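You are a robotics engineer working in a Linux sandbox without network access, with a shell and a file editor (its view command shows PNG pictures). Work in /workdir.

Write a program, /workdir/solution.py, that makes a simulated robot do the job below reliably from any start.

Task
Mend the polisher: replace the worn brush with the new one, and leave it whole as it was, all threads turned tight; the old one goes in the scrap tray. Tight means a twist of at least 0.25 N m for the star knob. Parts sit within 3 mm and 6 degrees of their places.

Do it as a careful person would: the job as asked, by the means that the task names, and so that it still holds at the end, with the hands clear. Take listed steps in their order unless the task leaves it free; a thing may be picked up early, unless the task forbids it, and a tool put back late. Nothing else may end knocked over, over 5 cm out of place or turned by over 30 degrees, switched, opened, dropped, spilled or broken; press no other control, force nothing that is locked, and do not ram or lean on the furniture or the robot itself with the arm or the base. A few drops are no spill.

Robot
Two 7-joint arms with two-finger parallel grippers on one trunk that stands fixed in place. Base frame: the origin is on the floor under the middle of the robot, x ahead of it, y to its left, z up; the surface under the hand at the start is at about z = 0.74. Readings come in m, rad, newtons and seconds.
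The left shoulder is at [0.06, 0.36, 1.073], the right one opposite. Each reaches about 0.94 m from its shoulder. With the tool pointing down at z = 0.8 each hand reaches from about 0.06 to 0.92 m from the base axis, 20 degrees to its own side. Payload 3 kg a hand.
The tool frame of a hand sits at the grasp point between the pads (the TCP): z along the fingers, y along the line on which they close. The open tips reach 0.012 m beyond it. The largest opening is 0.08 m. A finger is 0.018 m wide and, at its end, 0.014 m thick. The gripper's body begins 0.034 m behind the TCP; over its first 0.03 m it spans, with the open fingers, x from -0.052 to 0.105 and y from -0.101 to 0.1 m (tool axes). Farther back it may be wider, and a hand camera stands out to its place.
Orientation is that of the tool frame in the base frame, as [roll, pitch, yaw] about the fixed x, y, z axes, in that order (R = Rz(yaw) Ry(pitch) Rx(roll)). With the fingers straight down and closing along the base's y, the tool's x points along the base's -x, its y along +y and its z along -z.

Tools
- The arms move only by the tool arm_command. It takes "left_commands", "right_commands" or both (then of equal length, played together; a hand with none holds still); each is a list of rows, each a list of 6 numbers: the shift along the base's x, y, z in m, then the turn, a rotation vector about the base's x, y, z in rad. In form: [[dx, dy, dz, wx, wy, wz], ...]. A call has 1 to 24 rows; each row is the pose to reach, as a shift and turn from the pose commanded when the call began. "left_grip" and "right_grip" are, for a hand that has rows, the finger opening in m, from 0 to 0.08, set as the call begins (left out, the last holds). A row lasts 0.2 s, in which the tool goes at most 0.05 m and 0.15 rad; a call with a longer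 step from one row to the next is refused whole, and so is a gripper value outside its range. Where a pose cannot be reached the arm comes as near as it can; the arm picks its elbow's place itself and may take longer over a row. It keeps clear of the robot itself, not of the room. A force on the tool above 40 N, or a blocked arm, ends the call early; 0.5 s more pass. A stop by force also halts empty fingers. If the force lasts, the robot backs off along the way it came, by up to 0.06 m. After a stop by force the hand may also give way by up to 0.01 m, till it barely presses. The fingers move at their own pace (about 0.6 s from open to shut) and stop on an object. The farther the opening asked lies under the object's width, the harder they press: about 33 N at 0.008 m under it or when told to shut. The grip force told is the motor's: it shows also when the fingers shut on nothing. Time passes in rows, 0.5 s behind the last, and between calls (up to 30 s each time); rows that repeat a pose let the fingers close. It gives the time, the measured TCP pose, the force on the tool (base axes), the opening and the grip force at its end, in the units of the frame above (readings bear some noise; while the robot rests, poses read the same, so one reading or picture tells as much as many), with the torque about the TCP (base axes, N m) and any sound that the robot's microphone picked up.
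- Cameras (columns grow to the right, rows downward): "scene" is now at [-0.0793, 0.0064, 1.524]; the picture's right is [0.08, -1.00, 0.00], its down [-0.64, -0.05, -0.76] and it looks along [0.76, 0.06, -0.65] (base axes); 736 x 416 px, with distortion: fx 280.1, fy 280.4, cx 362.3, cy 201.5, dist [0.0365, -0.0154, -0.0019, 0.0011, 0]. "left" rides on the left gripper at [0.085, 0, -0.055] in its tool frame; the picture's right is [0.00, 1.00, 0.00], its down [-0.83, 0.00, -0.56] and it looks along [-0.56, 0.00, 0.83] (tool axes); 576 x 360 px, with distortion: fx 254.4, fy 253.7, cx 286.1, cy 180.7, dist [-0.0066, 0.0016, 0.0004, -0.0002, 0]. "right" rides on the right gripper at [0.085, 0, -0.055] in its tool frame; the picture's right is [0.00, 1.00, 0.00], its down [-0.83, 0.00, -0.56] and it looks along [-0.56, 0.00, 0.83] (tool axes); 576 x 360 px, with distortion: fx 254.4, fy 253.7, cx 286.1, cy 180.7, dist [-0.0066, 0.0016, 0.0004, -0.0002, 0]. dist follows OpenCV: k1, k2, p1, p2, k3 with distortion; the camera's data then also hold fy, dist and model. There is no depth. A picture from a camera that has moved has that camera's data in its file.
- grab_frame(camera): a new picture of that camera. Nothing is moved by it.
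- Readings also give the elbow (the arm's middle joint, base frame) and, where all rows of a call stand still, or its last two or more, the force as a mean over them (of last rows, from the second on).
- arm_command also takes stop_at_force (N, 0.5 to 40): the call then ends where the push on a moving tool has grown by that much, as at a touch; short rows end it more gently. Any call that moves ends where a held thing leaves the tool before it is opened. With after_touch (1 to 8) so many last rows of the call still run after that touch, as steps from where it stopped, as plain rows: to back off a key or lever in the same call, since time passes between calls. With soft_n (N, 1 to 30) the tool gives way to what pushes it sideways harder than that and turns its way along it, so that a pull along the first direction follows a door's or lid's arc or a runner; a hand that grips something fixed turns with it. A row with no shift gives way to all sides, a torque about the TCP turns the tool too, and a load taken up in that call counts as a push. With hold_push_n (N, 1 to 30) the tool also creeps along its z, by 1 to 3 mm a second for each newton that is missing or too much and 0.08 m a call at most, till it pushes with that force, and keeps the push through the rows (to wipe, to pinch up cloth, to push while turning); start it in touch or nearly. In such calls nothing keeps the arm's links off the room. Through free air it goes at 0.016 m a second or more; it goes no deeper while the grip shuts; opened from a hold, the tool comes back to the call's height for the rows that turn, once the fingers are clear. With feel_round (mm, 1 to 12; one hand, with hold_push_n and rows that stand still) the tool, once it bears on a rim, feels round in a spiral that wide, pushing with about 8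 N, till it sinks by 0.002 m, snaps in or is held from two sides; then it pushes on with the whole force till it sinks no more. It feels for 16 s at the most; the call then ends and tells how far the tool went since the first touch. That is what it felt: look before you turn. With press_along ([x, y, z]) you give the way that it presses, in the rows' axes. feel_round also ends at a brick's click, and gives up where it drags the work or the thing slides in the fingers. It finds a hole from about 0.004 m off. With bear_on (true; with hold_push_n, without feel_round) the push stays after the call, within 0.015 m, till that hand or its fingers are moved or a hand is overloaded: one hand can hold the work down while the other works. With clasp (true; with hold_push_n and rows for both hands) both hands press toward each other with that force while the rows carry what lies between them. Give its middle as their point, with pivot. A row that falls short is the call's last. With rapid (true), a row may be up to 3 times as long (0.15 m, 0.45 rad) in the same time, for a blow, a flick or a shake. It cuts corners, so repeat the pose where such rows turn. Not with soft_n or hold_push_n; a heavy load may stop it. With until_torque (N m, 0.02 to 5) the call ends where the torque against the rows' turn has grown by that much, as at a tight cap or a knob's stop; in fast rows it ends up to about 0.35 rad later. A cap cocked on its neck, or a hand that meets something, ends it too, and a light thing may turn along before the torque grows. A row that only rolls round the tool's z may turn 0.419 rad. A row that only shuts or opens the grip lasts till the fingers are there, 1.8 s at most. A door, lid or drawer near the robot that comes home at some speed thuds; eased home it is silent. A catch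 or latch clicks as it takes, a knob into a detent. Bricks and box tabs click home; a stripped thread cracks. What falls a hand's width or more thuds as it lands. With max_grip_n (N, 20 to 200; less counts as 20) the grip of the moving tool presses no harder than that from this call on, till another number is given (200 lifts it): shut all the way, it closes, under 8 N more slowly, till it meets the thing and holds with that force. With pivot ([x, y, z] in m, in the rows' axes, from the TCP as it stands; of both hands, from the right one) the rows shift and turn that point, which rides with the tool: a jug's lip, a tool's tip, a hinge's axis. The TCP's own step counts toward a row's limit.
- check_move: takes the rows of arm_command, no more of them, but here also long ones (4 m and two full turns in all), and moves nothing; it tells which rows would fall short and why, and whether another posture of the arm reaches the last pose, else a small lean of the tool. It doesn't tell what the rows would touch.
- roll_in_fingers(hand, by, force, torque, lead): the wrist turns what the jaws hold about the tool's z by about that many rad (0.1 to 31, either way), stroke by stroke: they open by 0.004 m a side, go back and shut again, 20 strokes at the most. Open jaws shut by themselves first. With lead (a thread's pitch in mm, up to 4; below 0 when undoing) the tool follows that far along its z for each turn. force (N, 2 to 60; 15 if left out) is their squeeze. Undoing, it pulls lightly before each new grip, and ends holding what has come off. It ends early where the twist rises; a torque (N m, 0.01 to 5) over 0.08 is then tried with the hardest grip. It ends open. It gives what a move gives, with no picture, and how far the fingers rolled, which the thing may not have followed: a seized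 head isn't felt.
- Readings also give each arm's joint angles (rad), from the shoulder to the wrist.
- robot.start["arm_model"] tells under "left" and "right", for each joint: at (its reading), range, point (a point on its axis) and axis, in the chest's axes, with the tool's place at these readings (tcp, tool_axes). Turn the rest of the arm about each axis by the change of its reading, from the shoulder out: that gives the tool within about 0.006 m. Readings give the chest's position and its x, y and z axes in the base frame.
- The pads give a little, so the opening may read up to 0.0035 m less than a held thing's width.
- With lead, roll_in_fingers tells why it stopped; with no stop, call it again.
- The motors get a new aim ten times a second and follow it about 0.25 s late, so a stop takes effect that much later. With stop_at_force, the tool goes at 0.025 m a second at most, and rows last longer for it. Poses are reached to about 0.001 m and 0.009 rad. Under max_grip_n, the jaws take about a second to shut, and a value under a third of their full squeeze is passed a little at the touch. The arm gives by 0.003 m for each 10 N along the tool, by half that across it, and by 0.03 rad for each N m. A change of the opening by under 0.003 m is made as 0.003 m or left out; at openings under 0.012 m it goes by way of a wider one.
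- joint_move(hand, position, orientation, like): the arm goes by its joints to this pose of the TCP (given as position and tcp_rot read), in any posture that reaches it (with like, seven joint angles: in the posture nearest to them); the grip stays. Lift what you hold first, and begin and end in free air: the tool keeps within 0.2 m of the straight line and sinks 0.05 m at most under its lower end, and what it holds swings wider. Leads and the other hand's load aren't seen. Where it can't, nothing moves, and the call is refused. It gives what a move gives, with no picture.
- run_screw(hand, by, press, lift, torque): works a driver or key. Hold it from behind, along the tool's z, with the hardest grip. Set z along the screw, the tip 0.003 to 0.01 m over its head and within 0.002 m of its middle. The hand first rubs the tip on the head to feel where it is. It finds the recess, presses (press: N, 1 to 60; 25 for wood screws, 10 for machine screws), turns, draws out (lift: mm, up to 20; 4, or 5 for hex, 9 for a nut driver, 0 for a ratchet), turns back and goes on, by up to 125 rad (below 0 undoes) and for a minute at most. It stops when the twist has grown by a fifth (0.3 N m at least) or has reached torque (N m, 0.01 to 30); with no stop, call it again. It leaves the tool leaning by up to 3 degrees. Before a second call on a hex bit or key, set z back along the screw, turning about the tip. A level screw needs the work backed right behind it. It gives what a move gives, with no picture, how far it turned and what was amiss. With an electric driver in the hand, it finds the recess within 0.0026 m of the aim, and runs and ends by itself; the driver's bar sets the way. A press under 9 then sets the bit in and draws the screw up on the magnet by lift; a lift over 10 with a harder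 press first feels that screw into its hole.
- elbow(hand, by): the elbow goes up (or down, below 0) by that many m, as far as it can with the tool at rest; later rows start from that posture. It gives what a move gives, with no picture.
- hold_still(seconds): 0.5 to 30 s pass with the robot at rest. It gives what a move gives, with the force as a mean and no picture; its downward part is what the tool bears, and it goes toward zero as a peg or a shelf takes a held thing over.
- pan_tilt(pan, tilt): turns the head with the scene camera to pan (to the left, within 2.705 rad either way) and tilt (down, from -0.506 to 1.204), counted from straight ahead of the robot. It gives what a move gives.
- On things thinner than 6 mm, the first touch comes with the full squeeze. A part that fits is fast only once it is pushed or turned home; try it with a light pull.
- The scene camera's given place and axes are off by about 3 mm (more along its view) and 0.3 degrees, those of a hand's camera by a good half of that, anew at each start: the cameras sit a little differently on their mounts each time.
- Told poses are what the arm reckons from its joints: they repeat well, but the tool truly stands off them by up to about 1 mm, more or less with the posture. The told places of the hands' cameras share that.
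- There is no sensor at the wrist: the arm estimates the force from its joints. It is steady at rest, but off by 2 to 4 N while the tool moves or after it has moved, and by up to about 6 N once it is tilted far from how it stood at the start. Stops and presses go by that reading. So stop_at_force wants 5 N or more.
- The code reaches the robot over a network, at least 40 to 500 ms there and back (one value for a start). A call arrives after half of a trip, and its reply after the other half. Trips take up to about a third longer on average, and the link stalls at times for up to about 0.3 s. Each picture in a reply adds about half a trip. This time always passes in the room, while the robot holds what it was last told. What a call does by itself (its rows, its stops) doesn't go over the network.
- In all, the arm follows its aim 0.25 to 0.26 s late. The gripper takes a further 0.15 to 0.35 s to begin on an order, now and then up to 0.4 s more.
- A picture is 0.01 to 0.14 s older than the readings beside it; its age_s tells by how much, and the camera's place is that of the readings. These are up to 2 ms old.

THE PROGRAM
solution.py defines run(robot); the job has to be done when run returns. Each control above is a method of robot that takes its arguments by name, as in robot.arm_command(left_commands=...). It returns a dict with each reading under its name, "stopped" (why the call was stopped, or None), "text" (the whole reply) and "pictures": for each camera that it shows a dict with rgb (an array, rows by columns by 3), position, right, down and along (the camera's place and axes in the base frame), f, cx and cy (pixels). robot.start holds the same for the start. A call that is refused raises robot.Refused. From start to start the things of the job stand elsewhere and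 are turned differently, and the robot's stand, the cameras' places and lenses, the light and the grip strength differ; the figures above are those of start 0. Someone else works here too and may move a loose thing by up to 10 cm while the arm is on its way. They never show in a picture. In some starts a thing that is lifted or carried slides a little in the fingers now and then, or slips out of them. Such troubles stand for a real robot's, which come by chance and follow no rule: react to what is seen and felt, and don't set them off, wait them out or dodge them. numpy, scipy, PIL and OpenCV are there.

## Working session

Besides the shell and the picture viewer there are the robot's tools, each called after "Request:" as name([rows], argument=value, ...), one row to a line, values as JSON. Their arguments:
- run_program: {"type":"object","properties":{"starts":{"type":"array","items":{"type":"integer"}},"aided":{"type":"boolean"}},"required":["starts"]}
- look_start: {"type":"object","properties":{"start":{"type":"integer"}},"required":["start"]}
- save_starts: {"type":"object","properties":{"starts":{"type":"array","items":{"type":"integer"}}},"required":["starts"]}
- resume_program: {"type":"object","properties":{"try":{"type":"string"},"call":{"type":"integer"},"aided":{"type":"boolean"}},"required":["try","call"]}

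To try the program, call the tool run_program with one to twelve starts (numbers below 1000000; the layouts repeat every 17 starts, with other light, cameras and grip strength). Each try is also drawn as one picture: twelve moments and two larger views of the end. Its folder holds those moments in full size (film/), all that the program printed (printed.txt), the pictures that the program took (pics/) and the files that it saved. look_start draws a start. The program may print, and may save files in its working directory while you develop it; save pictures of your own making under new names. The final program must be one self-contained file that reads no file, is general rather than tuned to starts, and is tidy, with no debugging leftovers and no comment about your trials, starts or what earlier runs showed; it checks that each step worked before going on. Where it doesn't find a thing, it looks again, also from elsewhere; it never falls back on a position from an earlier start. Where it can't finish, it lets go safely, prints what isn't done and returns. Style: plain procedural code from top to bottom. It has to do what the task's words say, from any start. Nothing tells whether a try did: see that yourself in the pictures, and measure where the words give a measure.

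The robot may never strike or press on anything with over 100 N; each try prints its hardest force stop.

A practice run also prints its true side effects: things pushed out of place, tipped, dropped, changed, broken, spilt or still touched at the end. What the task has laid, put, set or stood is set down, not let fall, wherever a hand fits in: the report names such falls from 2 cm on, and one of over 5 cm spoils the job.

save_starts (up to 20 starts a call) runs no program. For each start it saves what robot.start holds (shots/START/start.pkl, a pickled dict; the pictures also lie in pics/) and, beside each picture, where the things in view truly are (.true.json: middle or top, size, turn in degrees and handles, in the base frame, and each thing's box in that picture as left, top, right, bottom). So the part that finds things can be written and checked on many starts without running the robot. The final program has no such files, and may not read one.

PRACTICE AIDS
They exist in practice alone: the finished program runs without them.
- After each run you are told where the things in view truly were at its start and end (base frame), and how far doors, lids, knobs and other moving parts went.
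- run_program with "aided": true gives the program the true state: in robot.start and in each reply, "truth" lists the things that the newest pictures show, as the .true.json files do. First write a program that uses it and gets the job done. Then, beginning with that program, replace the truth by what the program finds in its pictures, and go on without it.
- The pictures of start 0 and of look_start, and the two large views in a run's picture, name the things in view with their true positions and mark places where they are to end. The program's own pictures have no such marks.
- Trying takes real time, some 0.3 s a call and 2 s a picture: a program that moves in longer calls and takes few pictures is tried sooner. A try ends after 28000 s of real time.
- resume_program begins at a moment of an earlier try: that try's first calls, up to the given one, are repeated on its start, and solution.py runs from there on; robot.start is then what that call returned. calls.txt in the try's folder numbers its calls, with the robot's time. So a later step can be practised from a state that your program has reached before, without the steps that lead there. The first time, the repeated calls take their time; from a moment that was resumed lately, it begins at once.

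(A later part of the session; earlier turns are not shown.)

```bash
cd /workdir && cat fin/d_job.py; cat dev/dbg2.py
```

```text
# ---------------------------------------------------------------- finding

def search(robot, name):
    """Looks for a thing all over the table: with the scene camera, then with each hand's from two places."""
    for camera, inward in (("scene", False), ("left", False), ("right", False), ("left", True), ("right", True)):
        for hand in SIDE:
            rest(robot, hand)
        if inward:
            glide(robot, camera, np.array([0.55, 0.15 * SIDE[camera], 1.17]))
        if find(look(robot, camera), name):
            return
    raise Failed(f"the {name} is nowhere to be seen")


def see(robot, hand, name):
    """Measures a thing with a hand's camera; where it is far from its known place, the way there is void."""
    was, pic = lying[name], look(robot, hand)
    if not find(pic, name):
        lose(name, "is not where it was")
    if name == MOTOR:
        lying[MOTOR] = fit_rims(pic, stacked(), at(lying[MOTOR], TABLE), 0.01 * np.eye(3)[:2], pic["blind"])[:2]
    if np.linalg.norm(lying[name] - was) > 0.03:
        raise Failed(f"the {name} lies elsewhere than expected")
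    return pic


def see_on_spindle(robot, hand, name):
    if not on_spindle(see(robot, hand, MOTOR), name):
        lose(name, "is not on the spindle")


def locate(robot, name):
    """Finds a lost thing again; a part that got away may have come to rest on the spindle."""
    if name in PARTS and name not in lying:
        stack.setdefault(name, PARTS[name]["seat"])
        hand = go(robot, plan(SIDE, spindle_site(name)))
        if on_spindle(look(robot, hand), name):
            return
        del stack[name]
    search(robot, name)


def survey(robot):
    """Finds the things of the job and maps the table."""
    stack.update({name: PARTS[name]["seat"] for name in (WORN, BUFF, COLLAR)}, **{KNOB: HOME})
    for name in (MOTOR, TRAY, NEW):
        search(robot, name)
    for hand in SIDE:
        rest(robot, hand)
    map_room(look(robot, "scene"))


def calibrate(robot, hand):
    """Finds how far a hand's camera is off its told place, from views of the stack at several rolls."""
    way = plan([hand], spindle_site(KNOB)) or plan([hand], spindle_site(BUFF))
    if way is None:
        return
    go(robot, way)
    see(robot, hand, MOTOR)
    glide(robot, hand, at(lying[MOTOR], way["position"][2] + 0.025), way["turn"])
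    rolls = np.linspace(-min(room_to_roll(hand, -1), 1.3), min(room_to_roll(hand, 1), 1.3), 4)
    rows, feet = [np.c_[np.zeros((3, 2)), 0.1 * np.eye(3)]], [np.zeros(3)]
    for angle in np.diff(rolls, prepend=0):
        roll(robot, hand, angle)
        pic = look(robot, hand)
        feet.append(fit_rims(pic, stacked(), at(lying[MOTOR], TABLE), 0.007 * np.eye(3), pic["blind"]) - TABLE * UP)
        rows.append(np.c_[np.eye(3)[:, :2], -tool_pose(hand)[1]])
    solution = np.linalg.lstsq(np.vstack(rows), np.concatenate(feet), rcond=None)[0]
    lying[MOTOR], mounts[hand] = solution[:2], solution[2:]
    roll(robot, hand, -rolls[-1])


# ---------------------------------------------------------------- taking and laying

def reach_down(robot, hand, position, turn):
    """Lowers the open fingers round a part."""
    glide(robot, hand, at(position, tool_pose(hand)[0][2]), turn, **{hand + "_grip": OPEN})
    if glide(robot, hand, position, turn, step=0.01, stop_at_force=12):
        raise Failed(f"the {hand} hand met something on its way down")


def grasp(robot, hand, name, leeway=0.005):
    set_grip(robot, hand, 0.0)
    if now[hand + "_opening"] < 0.012 or abs(now[hand + "_opening"] - PARTS[name]["width"]) > leeway:
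        lose(name, "is not between the fingers")


def take(hand, name):
    """Notes that a part now rides in a hand."""
    lying.pop(name, None)
    stack.pop(name, None)
    held[hand] = name, tool_pose(hand)[1].T @ (-PARTS[name]["hold"] * UP)


def lay(robot, hand):
    """Lowers the held part till the ground bears it, lets go and draws back."""
    name = held[hand][0]
    to_height(robot, hand, over_table(name))
    for _ in range(4):
        height = tool_pose(hand)[0][2]
        to_height(robot, hand, max(height - 0.069, TABLE + 0.005), step=0.003, stop_at_force=6)
        if tool_pose(hand)[0][2] > height - 0.003:
            break
    tcp, axes = tool_pose(hand)
    del held[hand]
    lying[name], turned[name] = tcp[:2], (0, 0)
    set_grip(robot, hand, OPEN)
    glide(robot, hand, tcp - 0.05 * axes[:, 2], step=0.012)
    to_height(robot, hand, HIGH)


def set_down(robot, hand, goal, slant):
    """Carries the held part to a free place or to the tray, sets it down and looks at it."""
    name = held[hand][0]
    xy = tray_spot() if goal == TRAY else free_spot(tool_pose(hand)[0][:2])
    way = plan([hand], table_site(name, xy, slant))
    go(robot, way)
    if goal == TRAY:
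        see(robot, hand, TRAY)
        xy = tray_spot()
    glide(robot, hand, at(xy, HIGH), way["turn"])
    lay(robot, hand)
    see(robot, hand, name)


def inspect(robot, name, way):
    """Tells, by two close views, whether a part on the table is upright, and notes where and how it lies."""
    hand = go(robot, way)
    stand_off = way["position"][:2] - lying[name]
    see(robot, hand, name)
    pics = []
    for shift in (stand_off, 0.0):
        glide(robot, hand, at(lying[name] + shift, over_table(name) + 0.025), way["turn"], **{hand + "_grip": 0.08})
        pics.append(see(robot, hand, name))
    lying[name], turned[name], _ = fit_outline(pics, name, lying[name])
    if name == KNOB and turned[name][1] != 90:
        tilt = 180 if bore_up(pics[0], lying[name]) else 0
        lying[name], turned[name], _ = fit_outline(pics, name, lying[name], [tilt])
    return turned[name][1] == 0


def turn_over(robot, name):
    """Turns a fallen part toward upright: where it lies if there is room, else at a free place."""
    heading, tilt = turned[name]
    spot, low = free_spot(lying[name]), over_table(name)
    for in_place, (spin, first, last, shift, height) in itertools.product((True, False), PARTS[name]["turns"][tilt]):
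        xy = lying[name] + shift * ahead(heading)
        stops = [(0.0, HIGH, first), (0.0, TABLE + height, first)]
        laying = [(0.0, low, (first + last) / 2), (0.0, TABLE + height, last), (0.0, HIGH, last)]
        here = dict(xy=xy, stops=stops + laying * in_place, but=name, spin=spin)
        there = dict(xy=spot, stops=[(0.0, HIGH, last), laying[1]], but=name, spin=spin)
        if shift:
            here["headings"] = [heading]
        way = None if in_place and first == last else plan(SIDE, here, None if in_place else there)
        if way:
            break
    hand = go(robot, way)
    glide(robot, hand, at(xy, low + 0.03), way["turn"], **{hand + "_grip": OPEN})
    glide(robot, hand, at(xy, TABLE + height), step=0.005, stop_at_force=8)
    grasp(robot, hand, name, leeway=0.02)
    take(hand, name)
    to_height(robot, hand, low if in_place else HIGH, step=0.02)
    if in_place:
        glide(robot, hand, at(xy, low), attitude(way["heading"], last, spin))
    else:
        go(robot, plan([hand], there))
    lay(robot, hand)


def pick(robot, name, then):
    """Takes a part from the table, upright and in a grip that suits the next site. Gives the hand."""
    part = PARTS[name]
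    for _ in range(5):
        for slant, onward in ((part["slant"], then), (part["slant"], None), (WHEEL["slant"], None)):
            way = plan(SIDE, table_site(name, lying[name], slant, picking=True), onward)
            if way:
                break
        upright, hand = inspect(robot, name, way), way["hand"]
        if upright:
            reach_down(robot, hand, at(lying[name], TABLE + part["hold"]), way["turn"])
            grasp(robot, hand, name)
            take(hand, name)
        to_height(robot, hand, HIGH)
        if not upright:
            turn_over(robot, name)
        elif onward:
            return hand
        else:
            set_down(robot, hand, ASIDE, slant)
    raise Failed(f"the {name} does not come to stand upright within reach")


# ---------------------------------------------------------------- the spindle

def straddle(robot, name, then=None):
    """Puts a hand's open fingers round the top part on the spindle. Gives the hand."""
    way = plan(SIDE, spindle_site(name), then)
    hand = go(robot, way)
    see_on_spindle(robot, hand, name)
    reach_down(robot, hand, at(lying[MOTOR], stack[name] + PARTS[name]["hold"]), way["turn"])
    return hand


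def stroke(robot, hand, way, most=np.inf):
    """Takes a new grip on the knob and turns it as far as the wrist goes: 1 tightens, -1 undoes."""
    set_grip(robot, hand, OPEN)
    roll(robot, hand, -way * room_to_roll(hand, -way))
    grasp(robot, hand, KNOB)
    angle = way * min(room_to_roll(hand, way), most)
    advance = max(angle * LEAD, stack[KNOB] - PARTS[KNOB]["seat"])
    roll(robot, hand, angle, advance, **({"until_torque": 0.6} if way > 0 else {}))
    stack[KNOB] -= advance


def comes_off(robot, hand):
    """Tries the gripped knob with a light pull."""
    tcp = tool_pose(hand)[0]
    if glide(robot, hand, tcp + 0.008 * UP, step=0.004, stop_at_force=8):
        glide(robot, hand, tcp)
        return False
    take(hand, KNOB)
    return True


def take_off(robot, name, then):
    """Lifts the top part off the spindle; the knob is unscrewed first. Gives the hand."""
    hand = straddle(robot, name, then)
    if name == KNOB:
        for _ in range(16):
            stroke(robot, hand, -1)
            if stack[KNOB] > PARTS[KNOB]["seat"] - 0.0004 and comes_off(robot, hand):
                break
        else:
            raise Failed("the star knob does not come off its thread")
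    else:
        grasp(robot, hand, name)
        take(hand, name)
    to_height(robot, hand, over_spindle(name), step=0.012)
    return hand


def hang(pic, hand):
    """Where the held part's foot is, counted from the TCP; the part may have slid down in the fingers."""
    (name, foot), (tcp, axes) = held[hand], tool_pose(hand)
    spans = [0.009 * UP, 0.0015 * axes[:, 1]] + [0.003 * np.cross(UP, axes[:, 1])] * (PARTS[name]["slant"] > 0)
    guess = tcp + axes @ foot - 0.006 * UP
    return fit_rims(pic, SHAPE[name], guess, np.array(spans), pic["fingers"], bore=name != KNOB) - tcp


def put_on(robot, hand):
    """Threads the held part on the spindle, feeling round for the tip if need be, and lowers it to its seat."""
    name = held[hand][0]
    way = plan([hand], spindle_site(name))
    go(robot, way)
    foot = hang(see(robot, hand, MOTOR), hand)
    on_tip = at(lying[MOTOR], TIP) - foot
    glide(robot, hand, at(on_tip, max(way["position"][2], on_tip[2] + 0.015)), way["turn"])
    for miss in [np.zeros(2), *0.0018 * ahead(np.arange(0, 360, 60)), *0.0032 * ahead(np.arange(30, 360, 60))]:
        glide(robot, hand, on_tip + at(miss, 0.012), way["turn"])
        glide(robot, hand, on_tip + at(miss, -0.012), step=0.003, stop_at_force=8)
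        if tool_pose(hand)[0][2] < on_tip[2] - (0.0015 if name == KNOB else 0.006):
            break
        to_height(robot, hand, on_tip[2] + 0.012)
    else:
        raise Failed(f"the {name} does not go on the spindle")
    seated = PARTS[name]["seat"] - foot[2]
    for force in () if name == KNOB else (10, 16):
        to_height(robot, hand, seated - 0.006, step=0.005, stop_at_force=force)
        if tool_pose(hand)[0][2] < seated + 0.003:
            break
    if tool_pose(hand)[0][2] > seated + 0.014:
        raise Failed(f"the {name} sticks on the spindle")
    del held[hand]
    stack[name] = PARTS[name]["seat"]
    set_grip(robot, hand, OPEN)
    to_height(robot, hand, over_spindle(name), step=0.02)
    see_on_spindle(robot, hand, name)


def tighten(robot):
    """Screws the knob down: most of the way in long strokes, then by feel till it takes the twist."""
    hand = straddle(robot, KNOB)
    for count in itertools.count(1):
        way_left = (stack[KNOB] - HOME) / LEAD - 7
        if way_left < 0.5:
            break
        stroke(robot, hand, 1, way_left)
        if count == 2 and comes_off(robot, hand):
            raise Failed("the star knob has not taken its thread")
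    for _ in range(3):
        reply = note(robot.roll_in_fingers(hand=hand, by=15, lead=2000 * np.pi * LEAD, torque=TWIST))
        stack[KNOB] = max(stack[KNOB] - reply["fingers rolled"] * LEAD, HOME)
        if reply["stopped"]:
            break
    if "torque asked" not in (reply["stopped"] or "") or stack[KNOB] > HOME + 0.0012:
        raise Failed("the star knob does not pull tight on the collar")
    stack[KNOB] = HOME
    to_height(robot, hand, over_spindle(KNOB), step=0.02)
    see_on_spindle(robot, hand, KNOB)


# ---------------------------------------------------------------- the job

def arrived(name, goal):
    if goal == MOTOR:
        return name in stack
    if goal == TRAY and name in lying:
        return np.abs(at(lying[name] - lying[TRAY], 0) @ tilted(*turned[TRAY])).max() < 0.032
    return name in lying


def move(robot, name, goal):
    """Brings a part from wherever it is to its goal."""
    if not arrived(name, goal):
        slant = PARTS[name]["slant"]
        then = (spindle_site(name) if goal == MOTOR else
                table_site(name, tray_spot() if goal == TRAY else free_spot(lying[MOTOR]), slant))
        hand = take_off(robot, name, then) if name in stack else pick(robot, name, then)
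        if goal == MOTOR:
            put_on(robot, hand)
        else:
            set_down(robot, hand, goal, slant)
    if not arrived(name, goal):
        raise Failed(f"the {name} has missed the {goal}")
    if (name, goal) == (KNOB, MOTOR):
        tighten(robot)


def let_go(robot):
    """Leaves both hands open and raised; what one of them holds is set down on the table."""
    for hand in SIDE:
        if hand not in held and now[hand + "_opening"] < OPEN - 0.004:
            set_grip(robot, hand, OPEN)
        if tool_pose(hand)[0][2] < over_spindle(KNOB) - 0.002:
            to_height(robot, hand, over_spindle(BUFF), step=0.02)
        if hand in held:
            set_down(robot, hand, ASIDE, PARTS[held[hand][0]]["slant"])


def insist(robot, tries, step, *details):
    """Does a step; after a failure it frees the hands, finds what was lost and begins the step anew."""
    for attempt in range(tries):
        try:
            if attempt:
                let_go(robot)
            for name in sorted(lost):
                locate(robot, name)
                lost.remove(name)
            return step(robot, *details)
        except (Failed, robot.Refused) as trouble:
            print(f"Trouble: {trouble}.")
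    raise Failed(f"gave up after {tries} tries")


def withdraw(robot):
    lost.clear()
    let_go(robot)
    for hand in SIDE:
        rest(robot, hand)


def run(robot):
    note(robot.start)
    undone = list(STEPS)
    try:
        insist(robot, 2, survey)
        for hand in sorted(SIDE, key=lambda side: SIDE[side] * lying[MOTOR][1]):
            insist(robot, 4, calibrate, hand)
        while undone:
            insist(robot, 10, move, *undone[0])
            del undone[0]
        print("Done: the new brush is on, the knob is tight and the worn brush lies in the scrap tray.")
    except Failed as trouble:
        print(f"Not done ({trouble}): " + ", ".join(f"{name} to the {goal}" for name, goal in undone) + ".")
    try:
        lost.clear()
        insist(robot, 3, withdraw)
    except Failed as trouble:
        print(f"Not done ({trouble}): taking the hands clear.")


# ================================================================ development logging
import pickle, traceback, functools
_n = [0]; _depth = [0]
ALIAS = {MOTOR: 'upright shoe polisher', TRAY: 'shine scrap'}
def log(*a):
    with open('log.txt', 'a') as f: print('%6.1f' % now.get('t', 0), ' ' * _depth[0], *a, file=f)
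def truth(name):
    for t in now.get('truth', []):
        if t['name'] == ALIAS.get(name, name): return t
def txy(name):
    t = truth(name)
    return None if t is None else np.array(t.get('centre', t.get('top'))[:2])
def mm(v): return np.round(np.asarray(v) * 1000, 1).tolist()
def look(robot, camera):
    raw = note(robot.grab_frame(camera=camera))['pictures'][camera]
    _n[0] += 1; tag = '%03d_%s_%s' % (_n[0], camera, '-'.join(f.name for f in traceback.extract_stack()[:-1] if f.name not in ('w', 'run', 'insist', '<module>', 'move') and f.name in globals())[-28:])
    pickle.dump({'pic': raw, 'now': dict(now), 'state': (lying, turned, stack, held, mounts, room)}, open(tag + '.pkl', 'wb'))
    cv2.imwrite(tag + '.png', raw['rgb'][:, :, ::-1]); log('look', tag)
    return prepared(raw, camera)
def _wrap(name, after=None, before=True):
    f = globals()[name]
    def w(*a, **k):
        if before: log(name, [x for x in a[1:] if isinstance(x, (str, int))])
        _depth[0] += 1
        try: r = f(*a, **k)
        except Exception as e:
            if not getattr(e, 'seen', 0): log('!!', name, repr(e)[:300]); e.seen = 1
            raise
        finally: _depth[0] -= 1
        if after: after(r, *a, **k)
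        return r
    globals()[name] = w
def _err(name):
    t = txy(name)
    return '%s at %s %s err %s true tilt %s' % (name, np.round(lying[name], 4).tolist(), np.round(turned[name]).tolist(), None if t is None else mm(lying[name] - t), truth(name) and truth(name).get('tilt')) if name in lying else name + ' not lying'
def _pose(hand): return '%s F %s op %s' % (now[hand + '_position'], now[hand + '_force'], now[hand + '_opening'])
for _f in ('move', 'take_off', 'put_on', 'pick', 'set_down', 'turn_over', 'tighten', 'locate', 'let_go', 'withdraw', 'survey'): _wrap(_f)
_wrap('search', lambda r, robot, name: log(_err(name)))
_wrap('see', lambda r, robot, hand, name: log(_err(name)), False)
_wrap('inspect', lambda r, robot, name, way: log('two views:', _err(name)), False)
_wrap('calibrate', lambda r, robot, hand: log('mount', mm(mounts.get(hand, 0)), _err(MOTOR)))
_wrap('fit_outline', lambda r, pics, name, *a: log('outline', name, np.round(r[0], 3).tolist(), np.round(r[1]).tolist(), round(r[2], 2)) if r[2] < 0.8 else 0, False)
_wrap('hang', lambda r, pic, hand: log('hang', mm(r + PARTS[held[hand][0]]['hold'] * UP), 'true', truth(held[hand][0]) and mm(np.array(truth(held[hand][0])['centre']) - now[hand + '_position'] + (PARTS[held[hand][0]]['hold'] - PARTS[held[hand][0]]['height'] / 2) * UP)), False)
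_wrap('go', lambda r, robot, way: log('went', r, way['heading'], np.round(way['q'], 1).tolist()), False)
_wrap('glide', lambda r, robot, hand, p, *a, **k: log('guard', k['stop_at_force'], 'touch' if r else 'free', _pose(hand), 'aim', np.round(p, 4).tolist()) if 'stop_at_force' in k else 0, False)
_wrap('grasp', lambda r, robot, hand, *a, **k: log('grasped', _pose(hand)), False)
_wrap('swing', None, False); _wrap('checked', None, False)
_note = note
def note(reply):
    if 'fingers rolled' in reply: log('rolled', reply['fingers rolled'], reply['stopped'])
    for line in reply['text'].split('\n'):
        if 'sound' in line or 'heard' in line or 'out of reach' in line: log('text:', line[:160])
    return _note(reply)
_run = run
def run(robot):
    try: _run(robot)
    except Exception as e: log(traceback.format_exc()); print('CRASH', repr(e)[:200])
```

Request:
run_program(starts=[108,109,104,114,117,12], aided=true)

```text
start 108: the program ran to its end; ended at 553 s after 285 calls; force stops 0; side effects: none; picture: runs/013_start108/film.png
truly, at the start (base frame, m): upright shoe polisher middle [0.791, 0.119, 0.851], turned -145.0 degrees; new brush middle [0.824, 0.294, 0.763], turned -3.0 degrees; wool buff middle [0.791, 0.119, 0.909], turned -145.0 degrees; brass collar middle [0.791, 0.119, 0.941], turned -145.0 degrees; star knob middle [0.791, 0.119, 0.961], turned -145.0 degrees; worn brush middle [0.791, 0.119, 0.863], turned -145.0 degrees; shine scrap top [0.932, -0.19, 0.744], turned -111.0 degrees
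truly, at the end (base frame, m): upright shoe polisher middle [0.793, 0.12, 0.851], turned -146.0 degrees; new brush middle [0.793, 0.12, 0.863], turned -6.0 degrees; wool buff middle [0.793, 0.12, 0.909], turned -147.0 degrees; brass collar middle [0.793, 0.12, 0.941], turned -148.0 degrees; star knob middle [0.793, 0.12, 0.961], turned -20.0 degrees; worn brush middle [0.919, -0.192, 0.767], turned -159.0 degrees; shine scrap top [0.932, -0.19, 0.744], turned -111.0 degrees
Trouble: the left hand fell short.
Done: the new brush is on, the knob is tight and the worn brush lies in the scrap tray.

start 109: the program ran to its end; ended at 539 s after 251 calls; force stops 0; side effects: none; picture: runs/013_start109/film.png
truly, at the start (base frame, m): upright shoe polisher middle [0.765, 0.002, 0.851], turned -86.0 degrees; new brush middle [0.749, 0.206, 0.763], turned -179.0 degrees; wool buff middle [0.765, 0.002, 0.909], turned -86.0 degrees; brass collar middle [0.765, 0.002, 0.941], turned -86.0 degrees; star knob middle [0.765, 0.002, 0.961], turned -86.0 degrees; worn brush middle [0.765, 0.002, 0.863], turned -86.0 degrees; shine scrap top [0.715, -0.229, 0.744], turned -105.0 degrees
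truly, at the end (base frame, m): upright shoe polisher middle [0.765, 0.004, 0.851], turned -88.0 degrees; new brush middle [0.766, 0.004, 0.863], turned -180.0 degrees; wool buff middle [0.766, 0.004, 0.909], turned -92.0 degrees; brass collar middle [0.766, 0.004, 0.941], turned -111.0 degrees; star knob middle [0.765, 0.004, 0.961], turned 35.0 degrees; worn brush middle [0.716, -0.226, 0.767], turned -90.0 degrees; shine scrap top [0.715, -0.229, 0.744], turned -105.0 degrees
Done: the new brush is on, the knob is tight and the worn brush lies in the scrap tray.

start 104: the program ran to its end; ended at 807 s after 421 calls; force stops 0; side effects: none; picture: runs/013_start104/film.png
truly, at the start (base frame, m): upright shoe polisher middle [0.595, -0.016, 0.851], turned -121.0 degrees; new brush middle [0.636, 0.226, 0.763], turned -179.0 degrees; wool buff middle [0.595, -0.016, 0.909], turned -121.0 degrees; brass collar middle [0.595, -0.016, 0.941], turned -121.0 degrees; star knob middle [0.595, -0.016, 0.961], turned -121.0 degrees; worn brush middle [0.595, -0.016, 0.863], turned -121.0 degrees; shine scrap top [0.83, -0.186, 0.744], turned -110.0 degrees; leaflet middle [0.921, 0.26, 0.873], turned -85.0 degrees
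truly, at the end (base frame, m): upright shoe polisher middle [0.595, -0.016, 0.851], turned -121.0 degrees; new brush middle [0.595, -0.015, 0.863], turned 113.0 degrees; wool buff middle [0.594, -0.015, 0.909], turned -106.0 degrees; brass collar middle [0.594, -0.015, 0.941], turned -110.0 degrees; star knob middle [0.595, -0.016, 0.961], turned -34.0 degrees; worn brush middle [0.832, -0.175, 0.767], turned -165.0 degrees; shine scrap top [0.83, -0.186, 0.744], turned -110.0 degrees
Trouble: the new brush does not go on the spindle.
Trouble: the new brush does not go on the spindle.
Trouble: the star knob is not between the fingers.
Done: the new brush is on, the knob is tight and the worn brush lies in the scrap tray.

start 114: the program ran to its end; ended at 634 s after 315 calls; force stops 0; side effects: none; picture: runs/013_start114/film.png
truly, at the start (base frame, m): upright shoe polisher middle [0.691, 0.164, 0.851], turned -95.0 degrees; new brush middle [0.695, -0.012, 0.763], turned 9.0 degrees; wool buff middle [0.691, 0.164, 0.909], turned -95.0 degrees; brass collar middle [0.691, 0.164, 0.941], turned -95.0 degrees; star knob middle [0.691, 0.164, 0.961], turned -95.0 degrees; worn brush middle [0.691, 0.164, 0.863], turned -95.0 degrees; shine scrap top [0.73, -0.248, 0.744], turned -120.0 degrees
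truly, at the end (base frame, m): upright shoe polisher middle [0.691, 0.164, 0.851], turned -95.0 degrees; new brush middle [0.692, 0.163, 0.863], turned 28.0 degrees; wool buff middle [0.692, 0.164, 0.909], turned -110.0 degrees; brass collar middle [0.692, 0.164, 0.941], turned -93.0 degrees; star knob middle [0.691, 0.164, 0.961], turned 33.0 degrees; worn brush middle [0.73, -0.251, 0.767], turned -156.0 degrees; shine scrap top [0.73, -0.248, 0.744], turned -120.0 degrees
Trouble: the new brush does not go on the spindle.
Done: the new brush is on, the knob is tight and the worn brush lies in the scrap tray.

start 117: the program ran to its end; ended at 507 s after 264 calls; force stops 0; side effects: none; picture: runs/013_start117/film.png
truly, at the start (base frame, m): upright shoe polisher middle [0.774, -0.163, 0.851], turned -39.0 degrees; new brush middle [0.798, 0.053, 0.763], turned 85.0 degrees; wool buff middle [0.774, -0.163, 0.909], turned -39.0 degrees; brass collar middle [0.774, -0.163, 0.941], turned -39.0 degrees; star knob middle [0.774, -0.163, 0.961], turned -39.0 degrees; worn brush middle [0.774, -0.163, 0.863], turned -39.0 degrees; shine scrap top [0.716, -0.401, 0.744], turned -129.0 degrees
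truly, at the end (base frame, m): upright shoe polisher middle [0.774, -0.165, 0.851], turned -42.0 degrees; new brush middle [0.774, -0.165, 0.863], turned 37.0 degrees; wool buff middle [0.774, -0.165, 0.909], turned -28.0 degrees; brass collar middle [0.774, -0.165, 0.941], turned -42.0 degrees; star knob middle [0.774, -0.165, 0.961], turned 77.0 degrees; worn brush middle [0.718, -0.402, 0.767], turned -65.0 degrees; shine scrap top [0.716, -0.401, 0.744], turned -129.0 degrees
Done: the new brush is on, the knob is tight and the worn brush lies in the scrap tray.

start 12: the program ran to its end; ended at 514 s after 252 calls; force stops 0; side effects: none; picture: runs/013_start12/film.png
truly, at the start (base frame, m): upright shoe polisher middle [0.691, 0.164, 0.851], turned -95.0 degrees; new brush middle [0.695, -0.012, 0.763], turned 9.0 degrees; wool buff middle [0.691, 0.164, 0.909], turned -95.0 degrees; brass collar middle [0.691, 0.164, 0.941], turned -95.0 degrees; star knob middle [0.691, 0.164, 0.961], turned -95.0 degrees; worn brush middle [0.691, 0.164, 0.863], turned -95.0 degrees; shine scrap top [0.73, -0.248, 0.744], turned -120.0 degrees
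truly, at the end (base frame, m): upright shoe polisher middle [0.691, 0.164, 0.851], turned -95.0 degrees; new brush middle [0.691, 0.164, 0.863], turned 42.0 degrees; wool buff middle [0.691, 0.164, 0.909], turned -111.0 degrees; brass collar middle [0.691, 0.164, 0.941], turned -94.0 degrees; star knob middle [0.691, 0.164, 0.961], turned 28.0 degrees; worn brush middle [0.729, -0.251, 0.767], turned -153.0 degrees; shine scrap top [0.73, -0.248, 0.744], turned -120.0 degrees
Done: the new brush is on, the knob is tight and the worn brush lies in the scrap tray.
```

```bash
cd /workdir && ls runs/013_start104 | head -20 && cat runs/013_start104/log.txt | cut -c1-200 | grep -v ' look ' | head -230
```

```text
001_scene_survey-search.pkl
001_scene_survey-search.png
002_scene_survey-search.pkl
002_scene_survey-search.png
003_scene_survey-search.pkl
003_scene_survey-search.png
004_scene_survey.pkl
004_scene_survey.png
005_left_calibrate-see.pkl
005_left_calibrate-see.png
006_left_calibrate.pkl
006_left_calibrate.png
007_left_calibrate.pkl
007_left_calibrate.png
008_left_calibrate.pkl
008_left_calibrate.png
009_left_calibrate.pkl
009_left_calibrate.png
010_right_calibrate-see.pkl
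010_right_calibrate-see.png
   0.0  survey []
   0.0   search ['polisher']
   4.5   polisher at [0.6084, -0.0155] [61.0, 0.0] err [13.4, 0.5] true tilt 0
   4.5   search ['scrap tray']
   4.5   scrap tray at [0.8315, -0.1849] [70.0, 0.0] err [1.5, 1.1] true tilt None
   4.5   search ['new brush']
   4.5   new brush at [0.6359, 0.226] [0.0, 0.0] err [-0.1, -0.0] true tilt 0
   4.5  calibrate ['left']
   9.5   went left 150 [0.5, 0.4, 0.1, 1.7, -0.0, 1.1, 0.1]
   9.5   polisher at [0.5953, -0.0159] [-30.0, 0.0] err [0.3, 0.1] true tilt 0
  21.0  mount [0.8, 0.7, -1.6] polisher at [0.5954, -0.0154] [-30.0, 0.0] err [0.4, 0.6] true tilt 0
  21.0  calibrate ['right']
  27.3   went right 210 [0.5, 0.3, 0.1, 1.8, -0.0, 1.0, 0.1]
  27.3   polisher at [0.5957, -0.0156] [60.0, 0.0] err [0.7, 0.4] true tilt 0
  38.8  mount [2.4, 0.7, -4.1] polisher at [0.5947, -0.0157] [60.0, 0.0] err [-0.3, 0.3] true tilt 0
  38.8  move ['star knob', 'table']
  38.8   take_off ['star knob']
  42.0    went right 210 [0.4, 0.3, 0.2, 1.8, -0.1, 1.0, 0.1]
  42.0    polisher at [0.5947, -0.0154] [60.0, 0.0] err [-0.3, 0.6] true tilt 0
  46.1    guard 12 free [0.595, -0.0152, 0.9683] F [0.5, -0.5, 2.2] op 0.06 aim [0.5947, -0.0154, 0.9685]
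  50.4    grasped [0.5947, -0.0156, 0.969] F [-3.1, -2.0, 0.8] op 0.0391
  59.8    grasped [0.5947, -0.0155, 0.9695] F [-0.1, -0.9, 0.6] op 0.0384
  69.0    grasped [0.5943, -0.0151, 0.9707] F [0.7, 0.5, -0.5] op 0.0391
  78.5    grasped [0.5948, -0.0154, 0.972] F [1.1, -0.8, 0.0] op 0.0386
  87.7    grasped [0.5947, -0.0153, 0.9732] F [0.5, -1.5, -1.2] op 0.0391
  96.8    grasped [0.595, -0.0155, 0.9742] F [0.5, 0.0, 0.3] op 0.0388
 105.8    grasped [0.5953, -0.0159, 0.9751] F [0.0, -3.1, 0.6] op 0.0388
 114.9    grasped [0.5951, -0.0156, 0.9766] F [0.3, -0.9, -0.3] op 0.0391
 119.2    guard 8 touch [0.5943, -0.0155, 0.9777] F [-0.8, -1.1, -2.1] op 0.0391 aim [0.5943, -0.0155, 0.9857]
 126.4    grasped [0.5949, -0.0153, 0.978] F [1.1, 0.4, 0.0] op 0.0382
 130.9    guard 8 free [0.5951, -0.0149, 0.9857] F [0.5, 0.2, -2.7] op 0.0382 aim [0.5946, -0.0154, 0.9867]
 132.3   set_down ['right', 'table', 0]
 136.0    went right 30 [0.2, -0.0, 0.8, 2.4, 0.0, 0.8, -2.7]
 142.6    guard 6 touch [0.3985, 0.0781, 0.7592] F [0.7, -0.1, 1.2] op 0.0382 aim [0.398, 0.0783, 0.745]
 143.8    guard 6 touch [0.3986, 0.0781, 0.7592] F [0.2, 0.0, 1.0] op 0.0382 aim [0.3985, 0.0781, 0.745]
 149.1    star knob at [0.3998, 0.0781] [0.0, 0.0] err [0.8, 0.1] true tilt 0
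 149.1  move ['brass collar', 'table']
 149.1   take_off ['brass collar']
 155.9    went right 255 [0.6, 0.3, 0.0, 1.8, -0.0, 1.0, -0.7]
 155.9    polisher at [0.5948, -0.0149] [60.0, 0.0] err [-0.2, 1.1] true tilt 0
 160.8    guard 12 free [0.5944, -0.0148, 0.9469] F [1.2, -0.3, 0.8] op 0.0602 aim [0.5948, -0.0149, 0.9475]
 162.6    grasped [0.5943, -0.0148, 0.947] F [1.0, -0.6, 0.5] op 0.0274
 164.6   set_down ['right', 'table', 0]
 168.0    went right 240 [0.5, 0.1, -0.1, 2.2, 0.0, 0.8, -0.7]
 174.6    guard 6 touch [0.5378, -0.222, 0.7544] F [1.0, 0.4, -1.7] op 0.027 aim [0.5374, -0.2223, 0.745]
 175.9    guard 6 touch [0.538, -0.2221, 0.7544] F [1.7, 0.2, -0.6] op 0.027 aim [0.5378, -0.222, 0.745]
 181.1    brass collar at [0.5372, -0.2229] [0.0, 0.0] err [0.2, 0.1] true tilt 0
 181.1  move ['wool buff', 'table']
 181.1   take_off ['wool buff']
 188.0    went left 255 [0.1, 0.3, 0.1, 1.9, 0.9, 1.2, 1.1]
 188.0    polisher at [0.5943, -0.0164] [61.0, 0.0] err [-0.7, -0.4] true tilt 0
 195.3    guard 12 free [0.5943, -0.0165, 0.9289] F [1.6, 1.9, 2.1] op 0.06 aim [0.5943, -0.0164, 0.929]
 197.4    grasped [0.5946, -0.0163, 0.9288] F [1.0, 1.1, 1.8] op 0.0314
 200.1   set_down ['left', 'table', 48]
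 204.4    went left 225 [-0.1, 0.1, 0.0, 2.2, 0.5, 1.5, 0.5]
 213.5    guard 6 touch [0.3577, 0.2185, 0.7828] F [0.7, 2.3, 1.7] op 0.0314 aim [0.3566, 0.2191, 0.7703]
 214.7    guard 6 touch [0.3575, 0.2186, 0.7828] F [1.4, 2.5, 1.1] op 0.0312 aim [0.3577, 0.2185, 0.745]
 219.9    wool buff at [0.3582, 0.2186] [0.0, 0.0] err [0.2, -0.4] true tilt 0
 219.9  move ['worn brush', 'scrap tray']
 219.9   take_off ['worn brush']
 226.7    went right 120 [0.1, 0.5, -0.0, 1.5, 0.8, 1.5, 1.0]
 226.7    polisher at [0.5965, -0.0249] [62.0, 0.0] err [1.5, -8.9] true tilt 0
 235.8    guard 12 free [0.5967, -0.0253, 0.8831] F [0.0, -0.6, 0.8] op 0.06 aim [0.5965, -0.0249, 0.883]
 237.9    grasped [0.5985, -0.0241, 0.8838] F [6.0, 3.4, 0.5] op 0.0308
 241.4   set_down ['right', 'scrap tray', 48]
 244.4    went right 75 [-0.0, 0.6, -0.1, 1.5, 1.0, 1.1, 1.2]
 244.4    scrap tray at [0.8284, -0.1828] [70.0, 0.0] err [-1.6, 3.2] true tilt None
 253.1    guard 6 touch [0.8287, -0.1837, 0.7868] F [0.4, -0.7, 0.7] op 0.0308 aim [0.8275, -0.1833, 0.7702]
 254.3    guard 6 touch [0.8283, -0.1835, 0.7868] F [0.8, -0.1, 0.9] op 0.0308 aim [0.8287, -0.1837, 0.745]
 259.4    worn brush at [0.8309, -0.1743] [0.0, 0.0] err [-1.1, 0.7] true tilt 0
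 259.4  move ['new brush', 'polisher']
 259.4   pick ['new brush']
 267.1     went left 30 [0.4, -0.1, 0.1, 2.5, -1.3, 0.7, -1.0]
 267.1     new brush at [0.6366, 0.226] [0.0, 0.0] err [0.6, -0.0] true tilt 0
 269.2     new brush at [0.6372, 0.2253] [0.0, 0.0] err [1.2, -0.7] true tilt 0
 271.5     new brush at [0.6359, 0.226] [0.0, 0.0] err [-0.1, -0.0] true tilt 0
 271.5    two views: new brush at [0.6366, 0.226] [0.0, 0.0] err [0.6, -0.0] true tilt 0
 277.8    guard 12 free [0.6365, 0.226, 0.7828] F [-1.3, 1.2, 0.1] op 0.06 aim [0.6366, 0.226, 0.783]
 279.8    grasped [0.6364, 0.2259, 0.7827] F [-1.3, 1.3, -0.1] op 0.031
 281.9   put_on ['left']
 284.5    went left 0 [0.6, -0.1, 0.3, 2.4, -1.3, 0.6, -1.2]
 284.5    polisher at [0.5865, -0.0194] [-34.0, 0.0] err [-8.5, -3.4] true tilt 0
 284.5    hang [0.4, -0.0, 1.0] true [0.0, 0.4, -0.2]
 291.0    guard 8 touch [0.5862, -0.0191, 1.0057] F [-0.9, 1.7, 0.7] op 0.0306 aim [0.586, -0.0194, 0.993]
 295.4    guard 8 touch [0.5875, -0.0197, 1.0056] F [-1.1, 1.8, 1.5] op 0.0306 aim [0.5878, -0.0194, 0.993]
 299.7    guard 8 touch [0.5867, -0.018, 1.0057] F [-1.5, 2.1, 2.0] op 0.0306 aim [0.5869, -0.0178, 0.993]
 304.0    guard 8 touch [0.5852, -0.0178, 1.0058] F [-1.4, 2.3, 1.8] op 0.0306 aim [0.5851, -0.0178, 0.993]
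 308.4    guard 8 touch [0.5843, -0.02, 1.0057] F [-1.8, 1.8, 2.3] op 0.0306 aim [0.5842, -0.0194, 0.993]
 312.8    guard 8 touch [0.5852, -0.0204, 1.0056] F [-1.1, 1.9, 2.4] op 0.0306 aim [0.5851, -0.0209, 0.993]
 317.2    guard 8 touch [0.587, -0.0207, 1.0056] F [-1.3, 1.4, 1.1] op 0.0306 aim [0.5869, -0.0209, 0.993]
 321.6    guard 8 touch [0.5885, -0.0183, 1.0057] F [-1.1, 1.1, 1.5] op 0.0306 aim [0.5888, -0.0178, 0.993]
 325.9    guard 8 touch [0.586, -0.0164, 1.0057] F [-2.2, 0.4, 0.9] op 0.0306 aim [0.586, -0.0162, 0.993]
 330.3    guard 8 touch [0.5832, -0.018, 1.0057] F [-1.3, 1.6, 1.3] op 0.0306 aim [0.5833, -0.0178, 0.993]
 334.5    guard 8 touch [0.5835, -0.0211, 1.0057] F [-0.9, 0.8, 2.0] op 0.0306 aim [0.5833, -0.021, 0.993]
 338.8    guard 8 touch [0.5861, -0.0226, 1.0058] F [-0.8, 0.6, 1.5] op 0.0306 aim [0.586, -0.0226, 0.993]
 343.3    guard 8 touch [0.589, -0.021, 1.0054] F [-2.2, 0.8, 1.2] op 0.0306 aim [0.5888, -0.021, 0.993]
 344.5    !! put_on Failed('the new brush does not go on the spindle')
 344.5  let_go []
 344.5   set_down ['left', 'table', 48]
 347.9    went left 0 [0.7, -0.2, 0.7, 2.6, -1.1, 0.9, -1.0]
 356.3    guard 6 touch [0.3782, -0.0617, 0.7829] F [-1.2, 1.7, 1.4] op 0.0304 aim [0.3778, -0.0614, 0.7704]
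 357.5    guard 6 touch [0.3781, -0.0618, 0.7829] F [-1.5, 2.3, 2.8] op 0.0304 aim [0.3782, -0.0617, 0.745]
 362.9    new brush at [0.3781, -0.0618] [0.0, 0.0] err [0.1, 0.2] true tilt 0
 362.9  move ['new brush', 'polisher']
 362.9   pick ['new brush']
 369.9     went right 135 [0.1, 0.1, 0.0, 2.2, 0.7, 1.4, 0.7]
 369.9     new brush at [0.3781, -0.0618] [0.0, 0.0] err [0.1, 0.2] true tilt 0
 371.9     new brush at [0.3774, -0.0618] [0.0, 0.0] err [-0.6, 0.2] true tilt 0
 374.4     new brush at [0.3781, -0.0618] [0.0, 0.0] err [0.1, 0.2] true tilt 0
 374.4    two views: new brush at [0.3774, -0.0618] [0.0, 0.0] err [-0.6, 0.2] true tilt 0
 381.1    guard 12 free [0.3772, -0.062, 0.7827] F [-0.1, -0.2, 1.4] op 0.0599 aim [0.3774, -0.0618, 0.783]
 383.0    grasped [0.3772, -0.062, 0.7827] F [-0.3, -0.3, 1.4] op 0.0312
 384.9   put_on ['right']
 386.8    went right 90 [0.3, 0.1, -0.1, 2.2, 1.0, 1.0, 1.1]
 386.8    polisher at [0.5924, -0.0247] [62.0, 0.0] err [-2.6, -8.7] true tilt 0
 386.8    hang [-0.2, 0.4, 1.7] true [0.4, -0.4, -0.0]
 392.4    guard 8 touch [0.5925, -0.0251, 1.0053] F [0.8, -1.1, 1.3] op 0.0312 aim [0.5926, -0.0252, 0.9923]
 396.7    guard 8 touch [0.5944, -0.0251, 1.0056] F [0.6, -0.9, 0.4] op 0.0312 aim [0.5944, -0.0252, 0.9923]
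 400.9    guard 8 touch [0.5938, -0.023, 1.0057] F [-0.1, -0.3, 0.1] op 0.0312 aim [0.5935, -0.0236, 0.9923]
 405.2    guard 8 touch [0.5914, -0.0236, 1.0055] F [0.1, -1.7, 1.0] op 0.0312 aim [0.5917, -0.0236, 0.9923]
 409.6    guard 8 touch [0.5911, -0.0252, 1.0052] F [0.4, -0.8, 0.8] op 0.0312 aim [0.5908, -0.0252, 0.9923]
 414.0    guard 8 touch [0.5914, -0.0265, 1.0053] F [0.0, -0.7, 0.6] op 0.0312 aim [0.5917, -0.0267, 0.9923]
 418.4    guard 8 touch [0.5935, -0.0268, 1.0053] F [0.7, -1.4, 0.0] op 0.0312 aim [0.5935, -0.0267, 0.9923]
 422.8    guard 8 touch [0.5955, -0.0227, 1.0052] F [0.5, -1.4, 0.8] op 0.0312 aim [0.5954, -0.0236, 0.9923]
 427.1    guard 8 touch [0.5932, -0.0219, 1.0052] F [0.2, -1.6, 0.1] op 0.0312 aim [0.5926, -0.022, 0.9923]
 431.4    guard 8 touch [0.5898, -0.0237, 1.0051] F [1.0, -0.4, 0.8] op 0.0312 aim [0.5898, -0.0236, 0.9923]
 435.9    guard 8 touch [0.5897, -0.0269, 1.0051] F [0.4, -0.6, 1.1] op 0.0312 aim [0.5898, -0.0268, 0.9923]
 440.4    guard 8 touch [0.5929, -0.0286, 1.005] F [-0.1, -0.7, 0.1] op 0.0312 aim [0.5926, -0.0284, 0.9923]
 444.8    guard 8 touch [0.5954, -0.0268, 1.0051] F [1.0, -1.6, 0.0] op 0.0312 aim [0.5954, -0.0268, 0.9923]
 445.9    !! put_on Failed('the new brush does not go on the spindle')
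 445.9  let_go []
 445.9   set_down ['right', 'table', 48]
 449.3    went right 90 [0.7, 0.1, -0.1, 2.3, 1.4, 0.7, 1.1]
 457.6    guard 6 touch [0.4981, 0.1587, 0.7822] F [0.9, -0.6, 0.4] op 0.0312 aim [0.498, 0.158, 0.7701]
 458.9    guard 6 touch [0.4982, 0.1586, 0.7821] F [0.2, -1.1, 0.1] op 0.0312 aim [0.4981, 0.1587, 0.745]
 464.1    new brush at [0.4982, 0.1573] [0.0, 0.0] err [-0.8, 0.3] true tilt 0
 464.1  move ['new brush', 'polisher']
 464.1   pick ['new brush']
 471.4     went left 240 [0.0, 0.3, -0.1, 2.0, 0.7, 1.5, 0.7]
 471.4     new brush at [0.4989, 0.1573] [0.0, 0.0] err [-0.1, 0.3] true tilt 0
 473.5     new brush at [0.4995, 0.1573] [0.0, 0.0] err [0.5, 0.3] true tilt 0
 475.8     new brush at [0.5002, 0.1579] [0.0, 0.0] err [1.2, 0.9] true tilt 0
 475.8    two views: new brush at [0.4995, 0.1579] [0.0, 0.0] err [0.5, 0.9] true tilt 0
 481.8    guard 12 free [0.4997, 0.1581, 0.783] F [0.9, 2.6, 1.4] op 0.06 aim [0.4995, 0.1579, 0.783]
 483.2    grasped [0.4995, 0.1581, 0.7828] F [0.9, 2.5, 1.4] op 0.0304
 485.2   put_on ['left']
 487.1    went left 255 [0.2, 0.3, -0.0, 1.9, 0.9, 1.2, 1.1]
 487.1    polisher at [0.5942, -0.0166] [62.0, 0.0] err [-0.8, -0.6] true tilt 0
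 487.1    hang [-0.7, -1.0, 0.2] true [-1.0, -1.2, 0.5]
 492.7    guard 8 touch [0.5951, -0.0162, 1.004] F [1.7, 3.1, -0.1] op 0.0302 aim [0.5949, -0.0156, 0.9938]
 497.1    guard 8 touch [0.5958, -0.0157, 1.0037] F [-0.8, 3.0, 0.6] op 0.0302 aim [0.5967, -0.0156, 0.9938]
 502.0    guard 8 free [0.5956, -0.0149, 0.9939] F [0.3, 2.9, 2.6] op 0.0302 aim [0.5958, -0.0141, 0.9938]
 507.6    guard 10 touch [0.5955, -0.015, 0.883] F [0.8, 2.1, 3.0] op 0.0302 aim [0.5956, -0.0149, 0.8768]
 511.5    polisher at [0.5954, -0.0154] [59.0, 0.0] err [0.4, 0.6] true tilt 0
 511.5  move ['wool buff', 'polisher']
 511.5   pick ['wool buff']
 515.6     went left 225 [-0.1, 0.1, 0.0, 2.2, 0.5, 1.5, 0.5]
 515.6     wool buff at [0.3575, 0.2199] [0.0, 0.0] err [-0.5, 0.9] true tilt 0
 517.8     wool buff at [0.3575, 0.2193] [0.0, 0.0] err [-0.5, 0.3] true tilt 0
 520.1     wool buff at [0.3582, 0.2193] [0.0, 0.0] err [0.2, 0.3] true tilt 0
 520.1    two views: wool buff at [0.3582, 0.2193] [0.0, 0.0] err [0.2, 0.3] true tilt 0
 526.8    guard 12 free [0.3582, 0.2193, 0.7834] F [1.9, 1.7, 2.6] op 0.06 aim [0.3582, 0.2193, 0.783]
 528.4    grasped [0.3581, 0.2194, 0.7835] F [1.9, 2.0, 2.6] op 0.0314
 530.3   put_on ['left']
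 532.5    went left 270 [0.1, 0.1, 0.2, 2.1, 1.0, 1.0, 1.1]
 532.5    polisher at [0.5946, -0.0167] [62.0, 0.0] err [-0.4, -0.7] true tilt 0
 532.5    hang [-0.3, 0.0, -1.1] true [0.1, -0.2, -0.8]
 538.6    guard 8 free [0.5953, -0.0165, 0.9953] F [0.8, 1.6, 1.7] op 0.0314 aim [0.5949, -0.0167, 0.9951]
 542.6    guard 10 touch [0.5953, -0.0159, 0.9295] F [0.7, 1.5, 3.1] op 0.0314 aim [0.5953, -0.0165, 0.9241]
 546.1    polisher at [0.5955, -0.0154] [60.0, 0.0] err [0.5, 0.6] true tilt 0
 546.1  move ['brass collar', 'polisher']
 546.1   pick ['brass collar']
 554.4     went right 210 [0.5, 0.1, -0.2, 2.2, 0.0, 0.9, -0.2]
 554.4     brass collar at [0.5363, -0.2238] [0.0, 0.0] err [-0.7, -0.8] true tilt 0
 556.7     brass collar at [0.5374, -0.2225] [0.0, 0.0] err [0.4, 0.5] true tilt 0
 559.2     brass collar at [0.538, -0.2221] [0.0, 0.0] err [1.0, 0.9] true tilt 0
 559.2    two views: brass collar at [0.5376, -0.2223] [0.0, 0.0] err [0.6, 0.7] true tilt 0
 564.4    guard 12 free [0.5376, -0.2225, 0.7548] F [0.2, 1.3, 1.6] op 0.06 aim [0.5376, -0.2223, 0.7555]
 566.5    grasped [0.5376, -0.2226, 0.7549] F [0.0, 1.0, 1.6] op 0.0274
 568.6   put_on ['right']
 572.8    went right 225 [0.6, 0.3, -0.1, 1.8, 0.0, 1.0, -0.2]
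 572.8    polisher at [0.5953, -0.0153] [-31.0, 0.0] err [0.3, 0.7] true tilt 0
 572.8    hang [-0.3, 0.0, 0.4] true [-0.6, -0.5, 0.5]
 578.7    guard 8 touch [0.5954, -0.0151, 0.976] F [0.4, -0.2, -1.5] op 0.0274 aim [0.5956, -0.0153, 0.9661]
 583.2    guard 8 touch [0.5978, -0.0152, 0.9779] F [-0.1, 0.2, 0.6] op 0.0274 aim [0.5974, -0.0153, 0.9661]
 587.8    guard 8 touch [0.5967, -0.0135, 0.9765] F [1.1, -0.2, -0.8] op 0.0274 aim [0.5965, -0.0137, 0.9661]
 592.9    guard 8 free [0.5951, -0.014, 0.9659] F [0.4, -3.0, -0.4] op 0.0274 aim [0.5947, -0.0137, 0.9661]
 594.9    guard 10 touch [0.5952, -0.014, 0.9467] F [1.7, -0.3, -0.2] op 0.0272 aim [0.5951, -0.014, 0.9411]
 597.8    polisher at [0.595, -0.015] [58.0, 0.0] err [0.0, 1.0] true tilt 0
 597.8  move ['star knob', 'polisher']
 597.8   pick ['star knob']
 603.6     went right 225 [0.3, 0.3, 0.6, 1.9, -0.2, 0.9, 0.3]
 603.6     star knob at [0.3989, 0.0772] [0.0, 0.0] err [-0.1, -0.8] true tilt 0
 606.0     star knob at [0.3989, 0.0778] [0.0, 0.0] err [-0.1, -0.2] true tilt 0
 607.8     star knob at [0.3989, 0.0781] [0.0, 0.0] err [-0.1, 0.1] true tilt 0
 607.8    two views: star knob at [0.3986, 0.0775] [0.0, 0.0] err [-0.4, -0.5] true tilt 0
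 613.4    guard 12 free [0.3985, 0.0773, 0.7588] F [1.3, -0.3, -0.1] op 0.06 aim [0.3986, 0.0775, 0.7585]
 615.3     !! grasp Failed('the star knob is not between the fingers')
 615.3  let_go []
 620.3  locate ['star knob']
 620.3   search ['star knob']
 623.3    outline star knob [0.442, 0.084] [101.0, 90.0] 0.0
 623.3    outline star knob [0.453, 0.028] [115.0, 90.0] 0.74
 623.3   star knob at [0.4533, 0.0279] [115.0, 90.0] err [-2.7, -0.1] true tilt 0
 623.3  move ['star knob', 'polisher']
 623.3   pick ['star knob']
 628.0     went right 300 [0.3, 0.2, 0.6, 2.1, -0.2, 0.9, -1.1]
 628.0     star knob at [0.4563, 0.0279] [0.0, 0.0] err [0.3, -0.1] true tilt 0
 631.2     star knob at [0.456, 0.0282] [0.0, 0.0] err [-0.0, 0.2] true tilt 0
 633.0     star knob at [0.4563, 0.0285] [0.0, 0.0] err [0.3, 0.5] true tilt 0
 633.0    two views: star knob at [0.456, 0.0282] [0.0, 0.0] err [-0.0, 0.2] true tilt 0
 638.0    guard 12 free [0.4557, 0.0282, 0.7588] F [0.9, -0.7, 0.8] op 0.0597 aim [0.456, 0.0282, 0.7585]
 640.1    grasped [0.4557, 0.0281, 0.7588] F [0.6, -0.6, 0.8] op 0.0382
 642.2   put_on ['right']
 645.4    went right 285 [0.2, 0.3, 0.4, 1.8, -0.1, 1.0, -1.2]
 645.4    polisher at [0.5949, -0.0152] [61.0, 0.0] err [-0.1, 0.8] true tilt 0
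 645.4    hang [-0.1, 0.1, 0.7] true [-0.3, 0.2, -0.5]
 650.5    guard 8 touch [0.5954, -0.0153, 0.9807] F [0.4, -0.9, 0.9] op 0.0382 aim [0.5951, -0.0153, 0.9688]
 654.8    guard 8 touch [0.5968, -0.0151, 0.9816] F [-0.1, 0.2, 0.1] op 0.0382 aim [0.5969, -0.0153, 0.9688]
 659.1    guard 8 touch [0.5961, -0.0135, 0.9819] F [0.9, 0.3, 1.1] op 0.0382 aim [0.596, -0.0137, 0.9688]
 663.4    guard 8 touch [0.5951, -0.0135, 0.982] F [1.2, 0.1, 0.6] op 0.0382 aim [0.5942, -0.0137, 0.9688]
 667.8    guard 8 touch [0.5946, -0.0162, 0.9777] F [5.3, -0.8, -3.5] op 0.0382 aim [0.5933, -0.0153, 0.9688]
 670.4    polisher at [0.5944, -0.0147] [61.0, 0.0] err [-0.6, 1.3] true tilt 0
 670.4   tighten []
 673.0    went right 285 [0.3, 0.3, 0.3, 1.8, -0.1, 1.0, -1.2]
 673.0    polisher at [0.5946, -0.0148] [61.0, 0.0] err [-0.4, 1.2] true tilt 0
 676.8    guard 12 free [0.5945, -0.0141, 0.9769] F [1.2, 0.1, 0.8] op 0.0602 aim [0.5946, -0.0148, 0.9773]
 681.4    grasped [0.5951, -0.0144, 0.9776] F [0.6, -0.2, -1.0] op 0.0391
 692.0    grasped [0.5952, -0.0149, 0.9762] F [0.8, 0.2, -0.3] op 0.0382
 696.5    guard 8 touch [0.5941, -0.0145, 0.9751] F [-1.1, 0.3, -0.4] op 0.0382 aim [0.5941, -0.0145, 0.9831]
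```

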